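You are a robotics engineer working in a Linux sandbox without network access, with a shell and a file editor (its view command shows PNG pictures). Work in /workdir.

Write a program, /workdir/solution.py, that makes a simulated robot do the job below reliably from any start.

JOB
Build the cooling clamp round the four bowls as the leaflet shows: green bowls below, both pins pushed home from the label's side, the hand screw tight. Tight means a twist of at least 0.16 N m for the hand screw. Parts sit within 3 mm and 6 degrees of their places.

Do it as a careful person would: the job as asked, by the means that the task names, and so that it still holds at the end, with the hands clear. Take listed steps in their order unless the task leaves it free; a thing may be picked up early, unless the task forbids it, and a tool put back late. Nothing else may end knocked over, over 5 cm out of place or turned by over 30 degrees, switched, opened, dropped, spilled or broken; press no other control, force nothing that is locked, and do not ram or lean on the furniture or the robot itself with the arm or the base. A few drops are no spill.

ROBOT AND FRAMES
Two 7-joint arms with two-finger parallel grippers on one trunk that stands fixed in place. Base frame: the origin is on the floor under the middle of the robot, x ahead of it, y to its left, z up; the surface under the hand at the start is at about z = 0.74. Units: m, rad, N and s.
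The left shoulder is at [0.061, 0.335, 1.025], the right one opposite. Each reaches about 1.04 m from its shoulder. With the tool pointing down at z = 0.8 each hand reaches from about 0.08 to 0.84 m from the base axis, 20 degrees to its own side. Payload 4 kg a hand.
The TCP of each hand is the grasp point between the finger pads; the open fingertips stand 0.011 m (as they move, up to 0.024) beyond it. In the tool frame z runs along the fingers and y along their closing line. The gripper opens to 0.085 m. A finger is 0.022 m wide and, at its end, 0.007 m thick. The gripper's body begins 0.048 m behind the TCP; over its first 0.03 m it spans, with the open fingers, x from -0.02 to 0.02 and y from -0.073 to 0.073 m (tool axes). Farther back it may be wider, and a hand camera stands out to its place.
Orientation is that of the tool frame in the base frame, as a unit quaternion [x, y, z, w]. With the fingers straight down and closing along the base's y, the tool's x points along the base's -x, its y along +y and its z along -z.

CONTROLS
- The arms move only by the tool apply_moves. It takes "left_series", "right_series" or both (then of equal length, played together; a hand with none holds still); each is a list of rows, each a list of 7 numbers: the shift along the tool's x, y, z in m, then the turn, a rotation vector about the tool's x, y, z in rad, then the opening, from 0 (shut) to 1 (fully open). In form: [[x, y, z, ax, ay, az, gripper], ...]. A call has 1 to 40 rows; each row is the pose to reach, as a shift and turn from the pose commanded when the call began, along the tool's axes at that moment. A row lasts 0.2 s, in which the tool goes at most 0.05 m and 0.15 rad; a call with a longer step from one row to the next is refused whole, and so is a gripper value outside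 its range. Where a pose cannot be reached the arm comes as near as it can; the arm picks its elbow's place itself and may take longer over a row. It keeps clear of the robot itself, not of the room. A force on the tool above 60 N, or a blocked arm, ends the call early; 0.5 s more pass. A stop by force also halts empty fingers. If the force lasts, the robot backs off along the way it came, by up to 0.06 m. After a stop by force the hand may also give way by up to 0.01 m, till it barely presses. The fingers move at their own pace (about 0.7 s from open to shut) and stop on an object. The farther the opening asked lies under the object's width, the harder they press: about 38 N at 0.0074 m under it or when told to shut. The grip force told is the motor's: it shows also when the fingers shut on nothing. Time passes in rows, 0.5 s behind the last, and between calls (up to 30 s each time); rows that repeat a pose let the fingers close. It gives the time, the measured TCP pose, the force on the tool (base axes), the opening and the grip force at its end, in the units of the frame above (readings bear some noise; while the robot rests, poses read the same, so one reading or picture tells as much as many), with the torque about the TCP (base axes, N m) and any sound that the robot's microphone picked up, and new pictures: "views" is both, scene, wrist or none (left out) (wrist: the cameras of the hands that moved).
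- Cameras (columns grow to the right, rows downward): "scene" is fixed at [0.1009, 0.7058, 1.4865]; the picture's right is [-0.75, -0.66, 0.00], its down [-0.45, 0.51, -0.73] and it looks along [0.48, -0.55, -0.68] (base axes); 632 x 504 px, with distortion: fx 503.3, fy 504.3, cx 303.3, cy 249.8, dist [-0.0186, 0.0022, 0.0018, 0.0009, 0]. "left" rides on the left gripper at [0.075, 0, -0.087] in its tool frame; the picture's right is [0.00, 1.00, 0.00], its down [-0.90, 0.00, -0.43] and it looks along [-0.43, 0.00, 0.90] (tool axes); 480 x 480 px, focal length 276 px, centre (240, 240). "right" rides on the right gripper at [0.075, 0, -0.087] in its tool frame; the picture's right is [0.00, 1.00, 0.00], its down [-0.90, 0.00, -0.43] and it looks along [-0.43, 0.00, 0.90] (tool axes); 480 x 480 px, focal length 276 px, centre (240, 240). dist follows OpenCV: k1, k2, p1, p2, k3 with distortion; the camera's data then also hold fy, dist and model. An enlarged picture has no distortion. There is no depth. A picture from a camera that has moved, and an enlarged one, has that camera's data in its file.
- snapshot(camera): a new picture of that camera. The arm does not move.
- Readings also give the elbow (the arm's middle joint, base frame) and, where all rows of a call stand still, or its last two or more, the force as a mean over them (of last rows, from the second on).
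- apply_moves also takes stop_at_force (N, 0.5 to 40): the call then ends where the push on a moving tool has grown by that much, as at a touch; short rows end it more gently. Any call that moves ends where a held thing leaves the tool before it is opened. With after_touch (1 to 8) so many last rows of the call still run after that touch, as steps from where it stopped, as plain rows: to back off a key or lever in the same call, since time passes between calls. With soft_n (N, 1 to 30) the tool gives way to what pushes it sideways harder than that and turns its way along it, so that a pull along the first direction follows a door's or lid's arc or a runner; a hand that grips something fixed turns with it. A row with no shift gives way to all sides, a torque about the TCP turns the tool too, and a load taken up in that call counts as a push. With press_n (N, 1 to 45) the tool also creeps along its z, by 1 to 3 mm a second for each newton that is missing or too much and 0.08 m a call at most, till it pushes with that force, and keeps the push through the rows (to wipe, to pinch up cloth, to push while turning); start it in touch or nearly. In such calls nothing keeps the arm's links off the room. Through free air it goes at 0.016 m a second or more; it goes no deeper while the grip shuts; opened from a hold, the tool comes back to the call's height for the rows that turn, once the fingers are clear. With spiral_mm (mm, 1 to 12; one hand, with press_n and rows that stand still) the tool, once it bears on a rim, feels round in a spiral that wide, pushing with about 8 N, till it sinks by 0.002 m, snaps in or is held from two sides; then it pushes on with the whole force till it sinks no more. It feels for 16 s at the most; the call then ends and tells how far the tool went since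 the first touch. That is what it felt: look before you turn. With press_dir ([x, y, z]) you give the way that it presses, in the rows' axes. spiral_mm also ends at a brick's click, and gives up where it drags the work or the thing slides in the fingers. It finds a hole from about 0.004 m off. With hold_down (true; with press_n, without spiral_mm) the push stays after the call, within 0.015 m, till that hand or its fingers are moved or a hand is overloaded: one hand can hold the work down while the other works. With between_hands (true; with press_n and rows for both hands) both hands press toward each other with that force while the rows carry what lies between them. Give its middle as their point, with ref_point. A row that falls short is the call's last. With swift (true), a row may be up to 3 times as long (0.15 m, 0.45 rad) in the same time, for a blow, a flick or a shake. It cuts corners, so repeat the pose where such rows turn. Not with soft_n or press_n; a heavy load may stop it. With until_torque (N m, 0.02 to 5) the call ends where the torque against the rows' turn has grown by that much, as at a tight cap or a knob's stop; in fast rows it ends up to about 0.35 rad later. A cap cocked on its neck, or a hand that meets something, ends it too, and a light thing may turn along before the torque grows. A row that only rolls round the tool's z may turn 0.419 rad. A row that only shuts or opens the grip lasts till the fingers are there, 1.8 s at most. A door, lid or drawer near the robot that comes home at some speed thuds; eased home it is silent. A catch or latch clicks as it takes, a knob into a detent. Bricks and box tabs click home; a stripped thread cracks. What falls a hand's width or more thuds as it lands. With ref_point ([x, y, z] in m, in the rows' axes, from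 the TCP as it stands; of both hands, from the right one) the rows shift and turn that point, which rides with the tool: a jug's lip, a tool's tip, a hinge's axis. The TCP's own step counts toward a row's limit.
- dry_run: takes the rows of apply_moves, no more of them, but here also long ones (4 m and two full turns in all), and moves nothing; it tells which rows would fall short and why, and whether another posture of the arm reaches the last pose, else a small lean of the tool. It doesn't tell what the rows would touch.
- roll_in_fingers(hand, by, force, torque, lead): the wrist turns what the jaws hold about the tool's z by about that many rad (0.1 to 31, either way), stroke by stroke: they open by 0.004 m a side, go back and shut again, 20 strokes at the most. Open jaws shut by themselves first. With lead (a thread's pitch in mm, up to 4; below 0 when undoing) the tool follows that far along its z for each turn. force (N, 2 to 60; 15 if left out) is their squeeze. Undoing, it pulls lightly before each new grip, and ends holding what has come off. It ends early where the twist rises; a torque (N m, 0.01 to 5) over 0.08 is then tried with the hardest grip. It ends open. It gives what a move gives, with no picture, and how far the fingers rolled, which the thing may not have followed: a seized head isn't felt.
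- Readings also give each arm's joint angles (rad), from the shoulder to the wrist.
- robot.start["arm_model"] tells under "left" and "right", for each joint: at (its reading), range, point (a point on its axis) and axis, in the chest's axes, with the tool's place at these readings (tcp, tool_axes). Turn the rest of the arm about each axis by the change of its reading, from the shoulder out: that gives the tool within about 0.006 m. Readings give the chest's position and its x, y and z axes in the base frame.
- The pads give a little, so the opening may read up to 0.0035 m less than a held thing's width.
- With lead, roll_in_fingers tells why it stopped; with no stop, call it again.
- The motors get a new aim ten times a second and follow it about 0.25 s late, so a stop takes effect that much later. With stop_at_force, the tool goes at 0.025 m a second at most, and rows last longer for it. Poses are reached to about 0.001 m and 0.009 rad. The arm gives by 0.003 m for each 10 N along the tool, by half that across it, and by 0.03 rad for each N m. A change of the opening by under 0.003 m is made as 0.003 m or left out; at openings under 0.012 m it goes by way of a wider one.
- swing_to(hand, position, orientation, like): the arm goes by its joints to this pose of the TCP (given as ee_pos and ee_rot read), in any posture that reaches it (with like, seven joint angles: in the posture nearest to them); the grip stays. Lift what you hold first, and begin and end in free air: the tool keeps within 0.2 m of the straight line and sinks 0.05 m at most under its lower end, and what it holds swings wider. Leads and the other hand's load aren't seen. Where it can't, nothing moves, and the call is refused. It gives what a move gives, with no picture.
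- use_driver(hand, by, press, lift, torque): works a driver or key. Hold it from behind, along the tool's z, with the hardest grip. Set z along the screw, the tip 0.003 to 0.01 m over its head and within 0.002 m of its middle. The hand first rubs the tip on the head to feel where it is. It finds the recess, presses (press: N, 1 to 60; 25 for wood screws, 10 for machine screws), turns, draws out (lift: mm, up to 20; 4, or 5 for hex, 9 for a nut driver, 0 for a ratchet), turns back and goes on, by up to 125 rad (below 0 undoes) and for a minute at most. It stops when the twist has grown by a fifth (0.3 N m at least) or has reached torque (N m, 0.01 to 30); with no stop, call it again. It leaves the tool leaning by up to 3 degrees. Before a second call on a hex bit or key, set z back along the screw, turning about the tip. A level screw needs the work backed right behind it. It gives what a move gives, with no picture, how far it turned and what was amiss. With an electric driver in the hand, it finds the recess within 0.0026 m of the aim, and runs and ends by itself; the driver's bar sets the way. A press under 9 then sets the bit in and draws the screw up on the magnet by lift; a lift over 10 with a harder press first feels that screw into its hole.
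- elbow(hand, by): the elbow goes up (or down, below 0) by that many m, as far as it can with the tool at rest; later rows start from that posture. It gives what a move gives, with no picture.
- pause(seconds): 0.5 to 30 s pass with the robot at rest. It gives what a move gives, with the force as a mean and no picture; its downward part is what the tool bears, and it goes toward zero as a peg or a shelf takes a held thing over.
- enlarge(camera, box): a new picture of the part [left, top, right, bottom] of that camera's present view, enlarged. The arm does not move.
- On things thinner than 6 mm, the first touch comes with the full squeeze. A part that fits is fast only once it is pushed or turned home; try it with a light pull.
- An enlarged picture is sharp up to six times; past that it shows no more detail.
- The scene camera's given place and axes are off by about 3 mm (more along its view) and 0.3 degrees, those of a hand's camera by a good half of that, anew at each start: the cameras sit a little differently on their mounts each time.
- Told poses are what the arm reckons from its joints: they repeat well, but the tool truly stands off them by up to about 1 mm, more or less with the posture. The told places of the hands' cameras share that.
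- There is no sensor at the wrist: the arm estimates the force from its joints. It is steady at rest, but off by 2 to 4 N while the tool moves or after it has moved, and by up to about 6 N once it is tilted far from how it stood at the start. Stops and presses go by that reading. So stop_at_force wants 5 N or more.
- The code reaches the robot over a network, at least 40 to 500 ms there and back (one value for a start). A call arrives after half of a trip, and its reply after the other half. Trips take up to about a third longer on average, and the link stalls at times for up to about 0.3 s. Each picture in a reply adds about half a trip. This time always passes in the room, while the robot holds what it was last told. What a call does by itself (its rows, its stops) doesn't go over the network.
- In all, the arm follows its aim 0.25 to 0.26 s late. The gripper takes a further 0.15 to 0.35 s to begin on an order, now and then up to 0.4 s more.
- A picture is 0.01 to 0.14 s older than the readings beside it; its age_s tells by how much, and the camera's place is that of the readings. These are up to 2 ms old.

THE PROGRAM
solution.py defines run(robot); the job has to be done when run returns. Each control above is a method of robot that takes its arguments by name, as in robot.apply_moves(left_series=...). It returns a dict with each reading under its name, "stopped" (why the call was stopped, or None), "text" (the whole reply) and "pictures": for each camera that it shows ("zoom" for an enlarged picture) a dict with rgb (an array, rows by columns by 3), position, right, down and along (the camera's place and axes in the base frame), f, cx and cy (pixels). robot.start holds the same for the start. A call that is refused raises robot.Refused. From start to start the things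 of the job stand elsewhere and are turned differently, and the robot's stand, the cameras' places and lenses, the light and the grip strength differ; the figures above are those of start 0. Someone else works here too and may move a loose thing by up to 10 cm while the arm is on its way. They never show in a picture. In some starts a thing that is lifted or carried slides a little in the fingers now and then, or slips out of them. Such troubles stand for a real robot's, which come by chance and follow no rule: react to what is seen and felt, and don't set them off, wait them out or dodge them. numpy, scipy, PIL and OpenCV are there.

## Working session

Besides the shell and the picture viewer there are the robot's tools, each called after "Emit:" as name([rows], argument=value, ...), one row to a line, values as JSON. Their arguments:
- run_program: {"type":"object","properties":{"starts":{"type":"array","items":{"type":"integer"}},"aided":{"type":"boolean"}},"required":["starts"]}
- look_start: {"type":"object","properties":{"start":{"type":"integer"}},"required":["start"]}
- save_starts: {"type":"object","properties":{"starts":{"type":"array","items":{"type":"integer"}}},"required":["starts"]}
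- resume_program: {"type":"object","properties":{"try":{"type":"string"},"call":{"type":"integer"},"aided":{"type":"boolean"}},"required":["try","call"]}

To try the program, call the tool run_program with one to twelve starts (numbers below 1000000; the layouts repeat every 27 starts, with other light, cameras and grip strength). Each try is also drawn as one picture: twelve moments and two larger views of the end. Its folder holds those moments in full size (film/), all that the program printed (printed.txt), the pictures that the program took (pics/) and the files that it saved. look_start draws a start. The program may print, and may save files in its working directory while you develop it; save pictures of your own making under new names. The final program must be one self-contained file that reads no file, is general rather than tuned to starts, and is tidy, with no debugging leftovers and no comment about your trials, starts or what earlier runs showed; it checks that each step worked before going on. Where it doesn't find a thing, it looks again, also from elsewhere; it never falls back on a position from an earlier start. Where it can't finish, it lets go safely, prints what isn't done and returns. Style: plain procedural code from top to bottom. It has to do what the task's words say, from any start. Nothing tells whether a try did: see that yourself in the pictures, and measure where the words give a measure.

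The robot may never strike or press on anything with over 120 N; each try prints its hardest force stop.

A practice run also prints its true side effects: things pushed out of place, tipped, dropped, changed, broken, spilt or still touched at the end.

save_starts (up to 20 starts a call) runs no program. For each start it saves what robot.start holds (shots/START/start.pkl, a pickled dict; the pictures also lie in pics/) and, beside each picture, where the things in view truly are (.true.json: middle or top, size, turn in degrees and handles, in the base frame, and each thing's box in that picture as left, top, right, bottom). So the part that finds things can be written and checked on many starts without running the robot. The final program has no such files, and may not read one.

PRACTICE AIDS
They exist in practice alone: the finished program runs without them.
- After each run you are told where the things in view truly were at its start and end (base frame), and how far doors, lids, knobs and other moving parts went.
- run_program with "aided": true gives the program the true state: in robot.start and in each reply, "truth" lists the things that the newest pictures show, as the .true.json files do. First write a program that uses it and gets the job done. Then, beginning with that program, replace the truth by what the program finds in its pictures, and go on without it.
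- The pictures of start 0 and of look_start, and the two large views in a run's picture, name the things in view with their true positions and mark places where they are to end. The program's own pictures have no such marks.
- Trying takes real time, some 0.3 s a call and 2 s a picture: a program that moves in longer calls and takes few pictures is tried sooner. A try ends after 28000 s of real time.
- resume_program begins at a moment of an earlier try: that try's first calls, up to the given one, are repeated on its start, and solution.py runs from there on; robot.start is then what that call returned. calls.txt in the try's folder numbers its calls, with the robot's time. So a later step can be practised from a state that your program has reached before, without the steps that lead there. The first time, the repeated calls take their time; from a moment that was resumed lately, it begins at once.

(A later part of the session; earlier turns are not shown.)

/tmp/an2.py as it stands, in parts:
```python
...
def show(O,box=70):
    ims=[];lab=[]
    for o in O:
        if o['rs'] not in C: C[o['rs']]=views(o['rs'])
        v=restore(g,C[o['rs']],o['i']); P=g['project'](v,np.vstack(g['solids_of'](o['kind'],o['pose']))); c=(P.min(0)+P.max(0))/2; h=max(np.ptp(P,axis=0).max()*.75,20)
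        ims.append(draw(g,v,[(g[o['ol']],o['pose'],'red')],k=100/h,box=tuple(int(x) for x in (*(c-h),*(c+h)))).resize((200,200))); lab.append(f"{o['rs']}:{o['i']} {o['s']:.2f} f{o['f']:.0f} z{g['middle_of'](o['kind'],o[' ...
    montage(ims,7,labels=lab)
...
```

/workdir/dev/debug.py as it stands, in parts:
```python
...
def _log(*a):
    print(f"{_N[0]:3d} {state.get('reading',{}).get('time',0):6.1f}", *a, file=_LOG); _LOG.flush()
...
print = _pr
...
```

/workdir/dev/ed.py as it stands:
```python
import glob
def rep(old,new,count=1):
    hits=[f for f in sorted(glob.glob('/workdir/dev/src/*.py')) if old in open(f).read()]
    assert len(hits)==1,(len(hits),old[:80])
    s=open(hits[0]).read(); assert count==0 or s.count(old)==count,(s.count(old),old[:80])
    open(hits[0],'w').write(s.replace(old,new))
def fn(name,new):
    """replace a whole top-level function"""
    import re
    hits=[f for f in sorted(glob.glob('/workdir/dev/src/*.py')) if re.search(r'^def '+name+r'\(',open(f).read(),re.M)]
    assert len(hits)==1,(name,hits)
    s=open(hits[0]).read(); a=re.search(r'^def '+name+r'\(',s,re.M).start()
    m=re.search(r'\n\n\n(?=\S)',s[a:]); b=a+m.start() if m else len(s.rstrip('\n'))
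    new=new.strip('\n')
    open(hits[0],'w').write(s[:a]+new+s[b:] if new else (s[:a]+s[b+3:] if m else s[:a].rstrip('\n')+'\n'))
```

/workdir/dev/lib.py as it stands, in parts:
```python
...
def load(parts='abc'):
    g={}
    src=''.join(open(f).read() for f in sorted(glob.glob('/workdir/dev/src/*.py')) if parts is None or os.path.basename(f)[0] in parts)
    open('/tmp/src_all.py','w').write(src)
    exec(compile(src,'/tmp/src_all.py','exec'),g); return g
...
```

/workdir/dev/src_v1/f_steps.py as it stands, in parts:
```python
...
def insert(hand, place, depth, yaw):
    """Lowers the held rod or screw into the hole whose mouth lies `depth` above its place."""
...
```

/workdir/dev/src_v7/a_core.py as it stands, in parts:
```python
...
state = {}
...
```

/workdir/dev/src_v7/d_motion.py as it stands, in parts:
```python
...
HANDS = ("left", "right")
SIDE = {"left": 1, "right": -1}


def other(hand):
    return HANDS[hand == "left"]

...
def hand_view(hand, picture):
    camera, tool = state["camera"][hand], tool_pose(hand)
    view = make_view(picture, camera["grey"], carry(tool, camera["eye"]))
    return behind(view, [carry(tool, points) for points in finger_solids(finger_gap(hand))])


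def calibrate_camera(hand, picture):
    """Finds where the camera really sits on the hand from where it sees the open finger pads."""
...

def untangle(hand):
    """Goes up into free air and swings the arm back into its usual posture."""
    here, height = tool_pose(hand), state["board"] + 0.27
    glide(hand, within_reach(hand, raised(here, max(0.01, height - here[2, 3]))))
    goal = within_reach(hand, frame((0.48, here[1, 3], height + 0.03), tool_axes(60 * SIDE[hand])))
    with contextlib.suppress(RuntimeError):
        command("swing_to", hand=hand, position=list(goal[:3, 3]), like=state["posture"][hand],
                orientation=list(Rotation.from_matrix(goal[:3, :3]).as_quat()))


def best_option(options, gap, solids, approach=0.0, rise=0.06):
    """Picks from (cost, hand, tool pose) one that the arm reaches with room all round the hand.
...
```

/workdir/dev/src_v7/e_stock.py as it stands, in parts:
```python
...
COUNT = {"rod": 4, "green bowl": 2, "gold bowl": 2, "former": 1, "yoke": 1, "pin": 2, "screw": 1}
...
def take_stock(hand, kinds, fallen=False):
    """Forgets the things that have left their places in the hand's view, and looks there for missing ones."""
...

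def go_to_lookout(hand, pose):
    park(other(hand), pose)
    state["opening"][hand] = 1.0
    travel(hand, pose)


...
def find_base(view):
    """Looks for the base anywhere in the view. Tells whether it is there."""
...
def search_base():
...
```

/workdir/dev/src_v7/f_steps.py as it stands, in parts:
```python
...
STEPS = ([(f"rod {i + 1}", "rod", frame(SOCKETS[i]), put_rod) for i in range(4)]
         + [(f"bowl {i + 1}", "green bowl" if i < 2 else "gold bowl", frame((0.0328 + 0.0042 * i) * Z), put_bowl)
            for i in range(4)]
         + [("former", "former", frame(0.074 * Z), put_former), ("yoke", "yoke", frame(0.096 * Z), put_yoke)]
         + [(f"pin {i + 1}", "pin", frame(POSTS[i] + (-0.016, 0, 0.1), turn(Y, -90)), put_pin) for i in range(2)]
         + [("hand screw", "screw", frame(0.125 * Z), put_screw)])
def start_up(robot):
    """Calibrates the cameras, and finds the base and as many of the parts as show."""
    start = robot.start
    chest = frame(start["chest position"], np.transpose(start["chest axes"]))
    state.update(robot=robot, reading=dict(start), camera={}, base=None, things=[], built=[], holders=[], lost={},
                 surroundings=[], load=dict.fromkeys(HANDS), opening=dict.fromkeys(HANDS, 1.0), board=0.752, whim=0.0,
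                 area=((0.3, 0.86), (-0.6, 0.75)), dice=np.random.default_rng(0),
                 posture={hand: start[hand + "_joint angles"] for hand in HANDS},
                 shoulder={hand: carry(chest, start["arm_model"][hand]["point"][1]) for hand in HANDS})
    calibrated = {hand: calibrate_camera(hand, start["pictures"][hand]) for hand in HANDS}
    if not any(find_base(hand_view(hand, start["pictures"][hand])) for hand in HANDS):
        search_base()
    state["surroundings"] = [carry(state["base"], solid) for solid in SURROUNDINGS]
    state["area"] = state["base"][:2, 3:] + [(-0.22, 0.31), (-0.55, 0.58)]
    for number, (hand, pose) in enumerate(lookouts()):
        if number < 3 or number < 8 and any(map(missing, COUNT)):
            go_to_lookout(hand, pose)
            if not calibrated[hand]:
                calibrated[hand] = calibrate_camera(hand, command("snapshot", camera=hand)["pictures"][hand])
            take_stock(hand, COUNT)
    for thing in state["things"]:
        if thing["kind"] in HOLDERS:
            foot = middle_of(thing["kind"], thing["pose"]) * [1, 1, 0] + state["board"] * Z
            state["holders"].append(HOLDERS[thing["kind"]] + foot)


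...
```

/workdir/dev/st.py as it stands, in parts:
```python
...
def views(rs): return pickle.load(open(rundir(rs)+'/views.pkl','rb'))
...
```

```bash
cd /workdir; cat dev/build.sh; cat > /tmp/e.py <<'E'
import sys; sys.path.insert(0,'/workdir/dev')
from ed import *
rep('''SIDE = {"left": 1, "right": -1}
''','''SIDE = {"left": 1, "right": -1}

# Joint angles with the elbow out, the fingers down and the wrist well inside its range, the same for both arms.
USUAL_POSTURE = [-0.2, 0.4, -0.7, 1.45, 0.3, 1.4, 1.5]
''')
rep('like=state["posture"][hand],','like=USUAL_POSTURE,')
rep('''                 posture={hand: start[hand + "_joint angles"] for hand in HANDS},
''','')
rep('''    if not any(find_base(hand_view(hand, start["pictures"][hand])) for hand in HANDS):
        search_base()
''','''    base_shows = any(find_base(hand_view(hand, start["pictures"][hand])) for hand in HANDS)
    for hand in HANDS:
        if abs(start[hand + "_joint angles"][6] - USUAL_POSTURE[6]) > 2:
            untangle(hand)
    if not base_shows:
        search_base()
''')
rep('''            go_to_lookout(hand, pose)
            if not calibrated[hand]:
                calibrated[hand] = calibrate_camera(hand, command("snapshot", camera=hand)["pictures"][hand])
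            take_stock(hand, COUNT)
''','''            with contextlib.suppress(RuntimeError):
                go_to_lookout(hand, pose)
                if not calibrated[hand]:
                    calibrated[hand] = calibrate_camera(hand, command("snapshot", camera=hand)["pictures"][hand])
                take_stock(hand, COUNT)
''')
E
python3 /tmp/e.py; cat > /tmp/x.py <<'E'

_c0 = command
def command(name, **a):
    try: return _c0(name, **a)
    except RuntimeError as e:
        _log('REFUSED', name, e); raise
STEPS[:] = STEPS[:1]
def tighten_screw(): return False
E
dev/build.sh /tmp/x.py
```

```text
#!/bin/bash
cd /workdir; if [ "$1" = final ]; then cat dev/src/*.py > solution.py; else cat dev/src/*.py dev/debug.py $1 > solution.py; fi; python3 -m py_compile solution.py && echo built $(wc -l < solution.py)
built 1969
```

Emit:
run_program(starts=[125,71028], aided=true)

```text
start 125: the program ran to its end; ended at 130 s after 65 calls; force stops 0; side effects: none; picture: runs/035_start125/film.png
truly, at the start (base frame, m): guide rod middle [0.735, -0.045, 0.789], turned -90.0 degrees; guide rod middle [0.735, -0.1, 0.789], turned -90.0 degrees; guide rod middle [0.735, -0.155, 0.789], turned -90.0 degrees; guide rod middle [0.735, -0.21, 0.789], turned -90.0 degrees; green foil bowl middle [0.763, 0.521, 0.769], turned -3.0 degrees; green foil bowl middle [0.538, 0.347, 0.769], turned -90.0 degrees; gold foil bowl middle [0.702, 0.347, 0.769], turned -90.0 degrees; gold foil bowl middle [0.53, 0.523, 0.769], turned 160.0 degrees; wooden former middle [0.756, -0.303, 0.78], turned -139.0 degrees; yoke bar middle [0.71, 0.13, 0.759], turned -90.0 degrees; locking pin middle [0.519, -0.055, 0.767], turned -90.0 degrees; locking pin middle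 [0.519, -0.12, 0.767], turned -90.0 degrees; hand screw middle [0.505, -0.2, 0.777], turned 90.0 degrees; clamp base middle [0.545, 0.13, 0.815], turned -90.0 degrees; clamp parts board middle [0.62, 0.13, 0.759], turned -90.0 degrees
truly, at the end (base frame, m): guide rod middle [0.596, 0.079, 0.799], turned -80.0 degrees; guide rod middle [0.735, -0.1, 0.789], turned -90.0 degrees; guide rod middle [0.735, -0.155, 0.789], turned -90.0 degrees; guide rod middle [0.735, -0.21, 0.789], turned -90.0 degrees; green foil bowl middle [0.763, 0.521, 0.769], turned -3.0 degrees; green foil bowl middle [0.538, 0.347, 0.769], turned -90.0 degrees; gold foil bowl middle [0.702, 0.347, 0.769], turned -90.0 degrees; gold foil bowl middle [0.53, 0.523, 0.769], turned 160.0 degrees; wooden former middle [0.756, -0.303, 0.78], turned -139.0 degrees; yoke bar middle [0.71, 0.13, 0.759], turned -90.0 degrees; locking pin middle [0.519, -0.055, 0.767], turned -90.0 degrees; locking pin middle [0.519, -0.12, 0.767], turned -90.0 degrees; hand screw middle [0.505, -0.2, 0.777], turned 90.0 degrees
Not done: tightening the hand screw.

start 71028: the program ran to its end; ended at 89 s after 55 calls; force stops 0; side effects: none; picture: runs/035_start71028/film.png
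truly, at the start (base frame, m): guide rod middle [0.735, -0.095, 0.789], turned -90.0 degrees; guide rod middle [0.735, -0.15, 0.789], turned -90.0 degrees; guide rod middle [0.735, -0.205, 0.789], turned -90.0 degrees; guide rod middle [0.735, -0.26, 0.789], turned -90.0 degrees; green foil bowl middle [0.781, 0.516, 0.769], turned -81.0 degrees; green foil bowl middle [0.538, 0.297, 0.769], turned -90.0 degrees; gold foil bowl middle [0.702, 0.297, 0.769], turned -90.0 degrees; gold foil bowl middle [0.476, 0.522, 0.769], turned -22.0 degrees; wooden former middle [0.625, -0.17, 0.78], turned -90.0 degrees; yoke bar middle [0.71, 0.08, 0.759], turned -90.0 degrees; locking pin middle [0.519, -0.105, 0.767], turned -90.0 degrees; locking pin middle [0.519, -0.17, 0.767], turned -90.0 degrees; hand screw middle [0.505, -0.25, 0.777], turned 90.0 degrees; clamp base middle [0.545, 0.08, 0.815], turned -90.0 degrees; clamp parts board middle [0.62, 0.08, 0.759], turned -90.0 degrees
truly, at the end (base frame, m): guide rod middle [0.596, 0.029, 0.799], turned -79.0 degrees; guide rod middle [0.735, -0.15, 0.789], turned -90.0 degrees; guide rod middle [0.735, -0.205, 0.789], turned -90.0 degrees; guide rod middle [0.735, -0.26, 0.789], turned -90.0 degrees; green foil bowl middle [0.781, 0.516, 0.769], turned -81.0 degrees; green foil bowl middle [0.538, 0.297, 0.769], turned -90.0 degrees; gold foil bowl middle [0.702, 0.297, 0.769], turned -90.0 degrees; gold foil bowl middle [0.476, 0.522, 0.769], turned -22.0 degrees; wooden former middle [0.625, -0.17, 0.78], turned -90.0 degrees; yoke bar middle [0.71, 0.08, 0.759], turned -90.0 degrees; locking pin middle [0.519, -0.105, 0.767], turned -90.0 degrees; locking pin middle [0.519, -0.17, 0.767], turned -90.0 degrees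; hand screw middle [0.505, -0.25, 0.777], turned 90.0 degrees; clamp base middle [0.545, 0.08, 0.815], turned -90.0 degrees
Not done: tightening the hand screw.
```

```bash
cd /workdir; for s in 125 71028; do grep -v "  fit " runs/031_start$s/log.txt | head -16 | cut -c1-330; tail -3 runs/031_start$s/log.txt | cut -c1-200; done
```

```text
grep: runs/031_start125/log.txt: No such file or directory
tail: cannot open 'runs/031_start125/log.txt' for reading: No such file or directory
grep: runs/031_start71028/log.txt: No such file or directory
tail: cannot open 'runs/031_start71028/log.txt' for reading: No such file or directory
```

```bash
cd /workdir; for s in 125 71028; do grep -v "  fit " runs/035_start$s/log.txt | head -14 | cut -c1-330; tail -3 runs/035_start$s/log.txt | cut -c1-200; done
```

```text
  1    3.0 R command<glide<untangle 2 [321.8 -560.5 1100.8] yaw 0 F [-0.2 0.4 -0.2] gap 85.3/0  
  2   17.4 R command<untangle<start_up 0 [479.5 -559.8 1052.1] yaw -60 F [2.4 -1.8 2.1] gap 85.3/0 J[-1.0 0.5 -0.9 1.3 0.4 1.5 2.3] 
  3   21.8 L command<glide<travel 18 [519.6 509.0 1031.6] yaw 45 F [1.4 -1.3 0.0] gap 85.3/0 J[-0.4 0.5 -0.1 1.3 0.0 1.4 2.7] 
  4   27.1 R command<glide<travel 22 [595.6 -141.4 1051.4] yaw -90 F [1.6 -2.3 2.5] gap 85.3/0 J[0.1 0.7 -0.6 0.9 0.4 1.6 1.0] 
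 12   36.7 L command<glide<travel 19 [564.8 129.6 1053.4] yaw 90 F [0.6 0.6 -1.0] gap 85.3/0 J[0.4 0.6 -0.0 1.0 0.0 1.5 1.2] 
 18   46.0 L command<glide<travel 18 [594.4 469.8 1052.7] yaw 90 F [1.7 0.5 -1.0] gap 85.3/0 J[-0.2 0.6 0.0 1.0 -0.0 1.5 1.8] 
 21   50.5 L command<glide<travel 9 [595.2 599.0 1051.9] yaw 90 F [1.5 0.2 -0.6] gap 85.3/0 J[-0.5 0.7 0.1 0.7 -0.0 1.7 2.1] 
 23   54.2 R command<glide<travel 9 [595.0 -281.0 1051.7] yaw -90 F [-0.8 -2.3 0.4] gap 85.3/0 J[-0.2 0.6 -0.7 1.1 0.4 1.6 1.2] 
 26   59.4 R command<glide<travel 14 [565.0 -40.7 1052.4] yaw -90 F [1.8 -2.0 2.8] gap 85.3/0 J[0.3 0.8 -0.6 0.8 0.4 1.6 0.8] 
 28   63.9 R command<glide<travel 12 [520.0 -251.2 1032.3] yaw -45 F [1.4 -1.7 1.6] gap 85.3/0 J[-0.4 0.5 -0.9 1.4 0.4 1.4 1.8] 
 29   67.7 L command<glide<travel 15 [564.8 329.5 1051.2] yaw 90 F [1.3 2.2 -0.9] gap 85.3/0 J[0.0 0.5 0.0 1.2 -0.0 1.4 1.6] 
 31   71.9 L command<glide<travel 11 [519.5 509.4 1032.0] yaw 45 F [1.9 -0.4 -0.9] gap 85.3/0 J[-0.4 0.5 -0.1 1.3 0.0 1.4 2.7] 
 32   76.3 R command<glide<travel 18 [540.5 88.9 1051.1] yaw -90 F [1.0 -2.4 3.0] gap 85.3/0 J[0.6 1.0 -0.6 0.4 0.5 1.9 0.7] 
 34   76.3 ===== rod 1
 65  129.7 R command<glide<travel 18 [519.8 -250.0 1033.4] yaw -45 F [1.7 -1.0 1.1] gap 85.3/0 J[-0.3 0.5 -0.8 1.4 0.3 1.4 1.9] 
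 65  129.7 PRINT Not done: tightening the hand screw.
 65  129.7 END real 134 cpu 15 views 31
  1    2.7 R command<glide<untangle 2 [302.8 -579.6 1084.0] yaw 0 F [0.0 -0.8 0.2] gap 85.1/0  
  2   16.8 R command<untangle<start_up 0 [479.8 -579.5 1052.1] yaw -60 F [0.7 -1.0 -0.7] gap 85.1/0 J[-1.0 0.6 -0.8 1.3 0.4 1.5 2.3] 
  3   20.6 L command<glide<travel 16 [519.4 461.0 1031.6] yaw 45 F [0.8 -0.9 0.2] gap 85.1/0 J[-0.4 0.4 -0.2 1.4 0.1 1.4 2.6] 
  4   25.2 R command<glide<travel 20 [595.9 -188.7 1052.4] yaw -90 F [-0.7 -0.3 -0.7] gap 85.1/0 J[-0.0 0.7 -0.6 1.0 0.4 1.6 1.1] 
 14   31.1 R command<glide<travel 11 [520.2 -318.8 1032.3] yaw -45 F [0.4 0.0 -0.1] gap 85.1/0 J[-0.5 0.5 -0.9 1.4 0.4 1.4 2.0] 
 15   35.5 L command<glide<travel 19 [566.7 80.9 1051.8] yaw 90 F [0.8 -0.4 -0.2] gap 85.1/0 J[0.4 0.6 -0.1 0.9 0.0 1.6 1.1] 
 21   43.5 L command<glide<travel 18 [594.1 422.2 1052.5] yaw 90 F [-1.2 -1.0 -0.4] gap 85.1/0 J[-0.2 0.6 -0.0 1.1 0.0 1.5 1.7] 
 24   43.5 ===== rod 1
 25   48.1 R command<glide<travel 15 [638.1 -62.2 1051.6] yaw -90 F [-0.6 -0.3 1.6] gap 85.1/0 J[0.3 0.9 -0.6 0.4 0.5 1.8 1.0] 
 29   55.0 R command<glide<travel 22 [731.1 -48.4 930.2] yaw 0 F [-1.0 -1.2 0.4] gap 26.2/0 J[0.2 1.0 -0.7 0.9 0.8 1.2 2.3] 
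 31   57.0 R command<glide<travel 6 [741.9 -93.8 901.8] yaw 0 F [-0.9 -0.3 0.1] gap 26.2/0 J[0.1 1.0 -0.7 1.0 0.9 1.1 2.3] 
 33   58.6 R command<glide<fetch 4 [720.2 -95.4 857.4] yaw 0 F [-0.5 0.2 0.4] gap 26.2/0  
 34   59.6 R command<glide<settle 2 [723.8 -94.3 849.5] yaw 0 F [-1.3 -0.3 -1.2] gap 26.2/0  
 35   60.5 R command<glide<settle 2 [723.0 -94.3 849.1] yaw 0 F [-1.8 0.4 -1.7] gap 26.2/0  
 55   89.2 R command<glide<travel 18 [521.7 -300.7 1030.5] yaw -45 F [0.1 -0.7 -2.7] gap 85.1/0 J[-0.4 0.5 -0.8 1.4 0.3 1.4 2.0] 
 55   89.2 PRINT Not done: tightening the hand screw.
 55   89.2 END real 97 cpu 11 views 27
```

```bash
cd /workdir; python3 - <<'E'
import pickle,numpy as np
ck=pickle.load(open('runs/035_start125/ck.pkl','rb'))
for c,(n,st) in ck.items(): print(c,n,[(t['kind'],t['pose'][:3,3].round(3)) for t in st['things']])
E
grep "fit former" runs/035_start125/log.txt | cut -c1-220 | head; python3 - <<'E'
import pickle
V=pickle.load(open('/workdir/runs/035_start125/views.pkl','rb'))
for i,r in enumerate(V[:24]): print(i,r['hand'],r['who'][:30],round(r['picture']['f']),[(f[0],round(f[4],2)) for f in r['fits'] if f[0]=='former'])
E
```

```text
34 rod 1 [('rod', array([ 0.734, -0.099,  0.752])), ('rod', array([ 0.735, -0.044,  0.752])), ('rod', array([ 0.735, -0.209,  0.752])), ('rod', array([ 0.735, -0.154,  0.752])), ('pin', array([ 0.503, -0.055,  0.765])), ('pin', array([ 0.503, -0.12 ,  0.766])), ('green bowl', array([0.539, 0.347, 0.783])), ('gold bowl', array([0.531, 0.521, 0.785])), ('gold bowl', array([0.703, 0.35 , 0.78 ])), ('yoke', array([0.71 , 0.13 , 0.765])), ('green bowl', array([0.763, 0.521, 0.783])), ('former', array([ 0.756, -0.303,  0.808])), ('screw', array([ 0.505, -0.199,  0.797]))]
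 25   54.2    fit former measure<take_stock<start_up<run v [17] sup 0.99 moved [0.1 0.1 0.5] 0.1deg tilt 0.2 err [0.4 0.2 -0.3] truth [756 -303 780] y-139 t0
0 left start_up<run<run 276 []
1 right look<take_stock<start_up<run<r 276 [('former', np.float64(0.29)), ('former', np.float64(0.39)), ('former', np.float64(0.42))]
2 right look<look_at<take_stock<start_ 1657 []
3 right look<look_at<take_stock<start_ 1657 []
4 right look<look_at<take_stock<start_ 1657 []
5 right look<look_at<take_stock<start_ 1657 []
6 right look<look_at<take_stock<start_ 1657 []
7 right look<look_at<take_stock<start_ 1657 []
8 left look<take_stock<start_up<run<r 276 [('former', np.float64(0.75)), ('former', np.float64(0.56)), ('former', np.float64(0.36))]
9 left look<look_at<take_stock<start_ 1339 []
10 left look<look_at<take_stock<start_ 1578 []
11 left look<look_at<take_stock<start_ 1353 []
12 left look<look_at<take_stock<start_ 670 []
13 left look<take_stock<start_up<run<r 276 [('former', np.float64(0.72)), ('former', np.float64(0.64)), ('former', np.float64(0.52))]
14 left look<look_at<take_stock<start_ 1133 []
15 left look<take_stock<start_up<run<r 276 [('former', np.float64(0.83))]
16 right look<take_stock<start_up<run<r 276 [('former', np.float64(0.91))]
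17 right look<look_at<take_stock<start_ 1353 [('former', np.float64(0.99))]
18 right look<take_stock<start_up<run<r 276 []
19 left look<take_stock<start_up<run<r 276 []
20 right look<take_stock<start_up<run<r 276 []
21 right look<look_at<take_stock<start_ 1657 []
22 right look<take_stock<search<build_i 276 [('former', np.float64(0.86))]
23 right look<look_at<search<build_in<r 1657 []
```

```bash
cd /workdir; cat > /tmp/e.py <<'E'
import sys; sys.path.insert(0,'/workdir/dev')
from ed import *
rep('''def untangle(hand):''','''def wrist_wound_up(hand):
    return abs(state["reading"][hand + "_joint angles"][6] - USUAL_POSTURE[6]) > 2


def untangle(hand):''')
rep('''    for hand in HANDS:
        if abs(start[hand + "_joint angles"][6] - USUAL_POSTURE[6]) > 2:
            untangle(hand)
''','''    for hand in filter(wrist_wound_up, HANDS):
        untangle(hand)
''')
rep('''"""Calibrates the cameras, and finds the base and as many of the parts as show."""''','''"""Calibrates the cameras, unwinds the wrists, and finds the base and as many of the parts as show."""''')
E
python3 /tmp/e.py; cat > dev/t_startup.py <<'E'
import sys; sys.path.insert(0,'/workdir/dev')
from lib import *
g=load(None); st=g['state']; E=[]
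for s in sorted(int(f.split('/')[3]) for f in glob.glob('/workdir/shots/*/start.pkl')):
    if s<100: continue
    S=pickle.load(open(f'/workdir/shots/{s}/start.pkl','rb'))
    st.clear(); st.update(reading=dict(S),camera={},base=None,built=[],board=.752,area=((0.3, 0.86), (-0.6, 0.75)))
    cal=[g['calibrate_camera'](h,S['pictures'][h]) for h in g['HANDS']]
    ok=any(g['find_base'](g['hand_view'](h,S['pictures'][h])) for h in g['HANDS'])
    T=[t for h in('scene','left','right') for t in json.load(open(f'/workdir/shots/{s}/pics/000_{h}.true.json'))['things']]
    b=[t for t in T if t['name']=='clamp base'][0]
    e=(g['carry'](st['base'],(0,0,.053))-b['centre'])*1000 if ok else None
    if ok: E.append(e)
    if not all(cal) or not ok or np.abs(e).max()>2.5: print(s,cal,ok,e,b['centre'],[st['camera'][h]['grey'] for h in g['HANDS']])
    if abs(b['centre'][2]-.815)>.0011 or abs(b['yaw']+90)>1: print('odd base',s,b)
print(len(E),np.mean(E,0),np.std(E,0))
E
python3 dev/t_startup.py
```

```text
61 [ 0.0802  0.0758 -0.1624] [0.78   0.7431 0.4275]
```

```bash
cd /workdir; dev/build.sh; timeout 400 python3 dev/mock.py 0.02 5 | tail -3; rm -rf dev/src_v8; cp -r dev/src dev/src_v8; dev/build.sh final; cp solution.py dev/final_v8.py; awk 'length>120{print FILENAME": "FNR}' solution.py; python3 - <<'E'
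import ast,re
s=open('/workdir/solution.py').read(); t=ast.parse(s)
for n in t.body:
    names=[n.name] if isinstance(n,ast.FunctionDef) else [x.id for a in n.targets for x in ast.walk(a) if isinstance(x,ast.Name)] if isinstance(n,ast.Assign) else []
    for k in names:
        if len(re.findall(r'\b'+k+r'\b',s))<2: print('unused',k)
E
```

```text
built 1964
The clamp is built and the hand screw is tight.
5 {'move': 274, 'pic': 151, 'dry': 43, 'swing': 5} t703 ['The clamp is built and the hand screw is tight.'] slips 0
built 1880
unused relax
unused run
```

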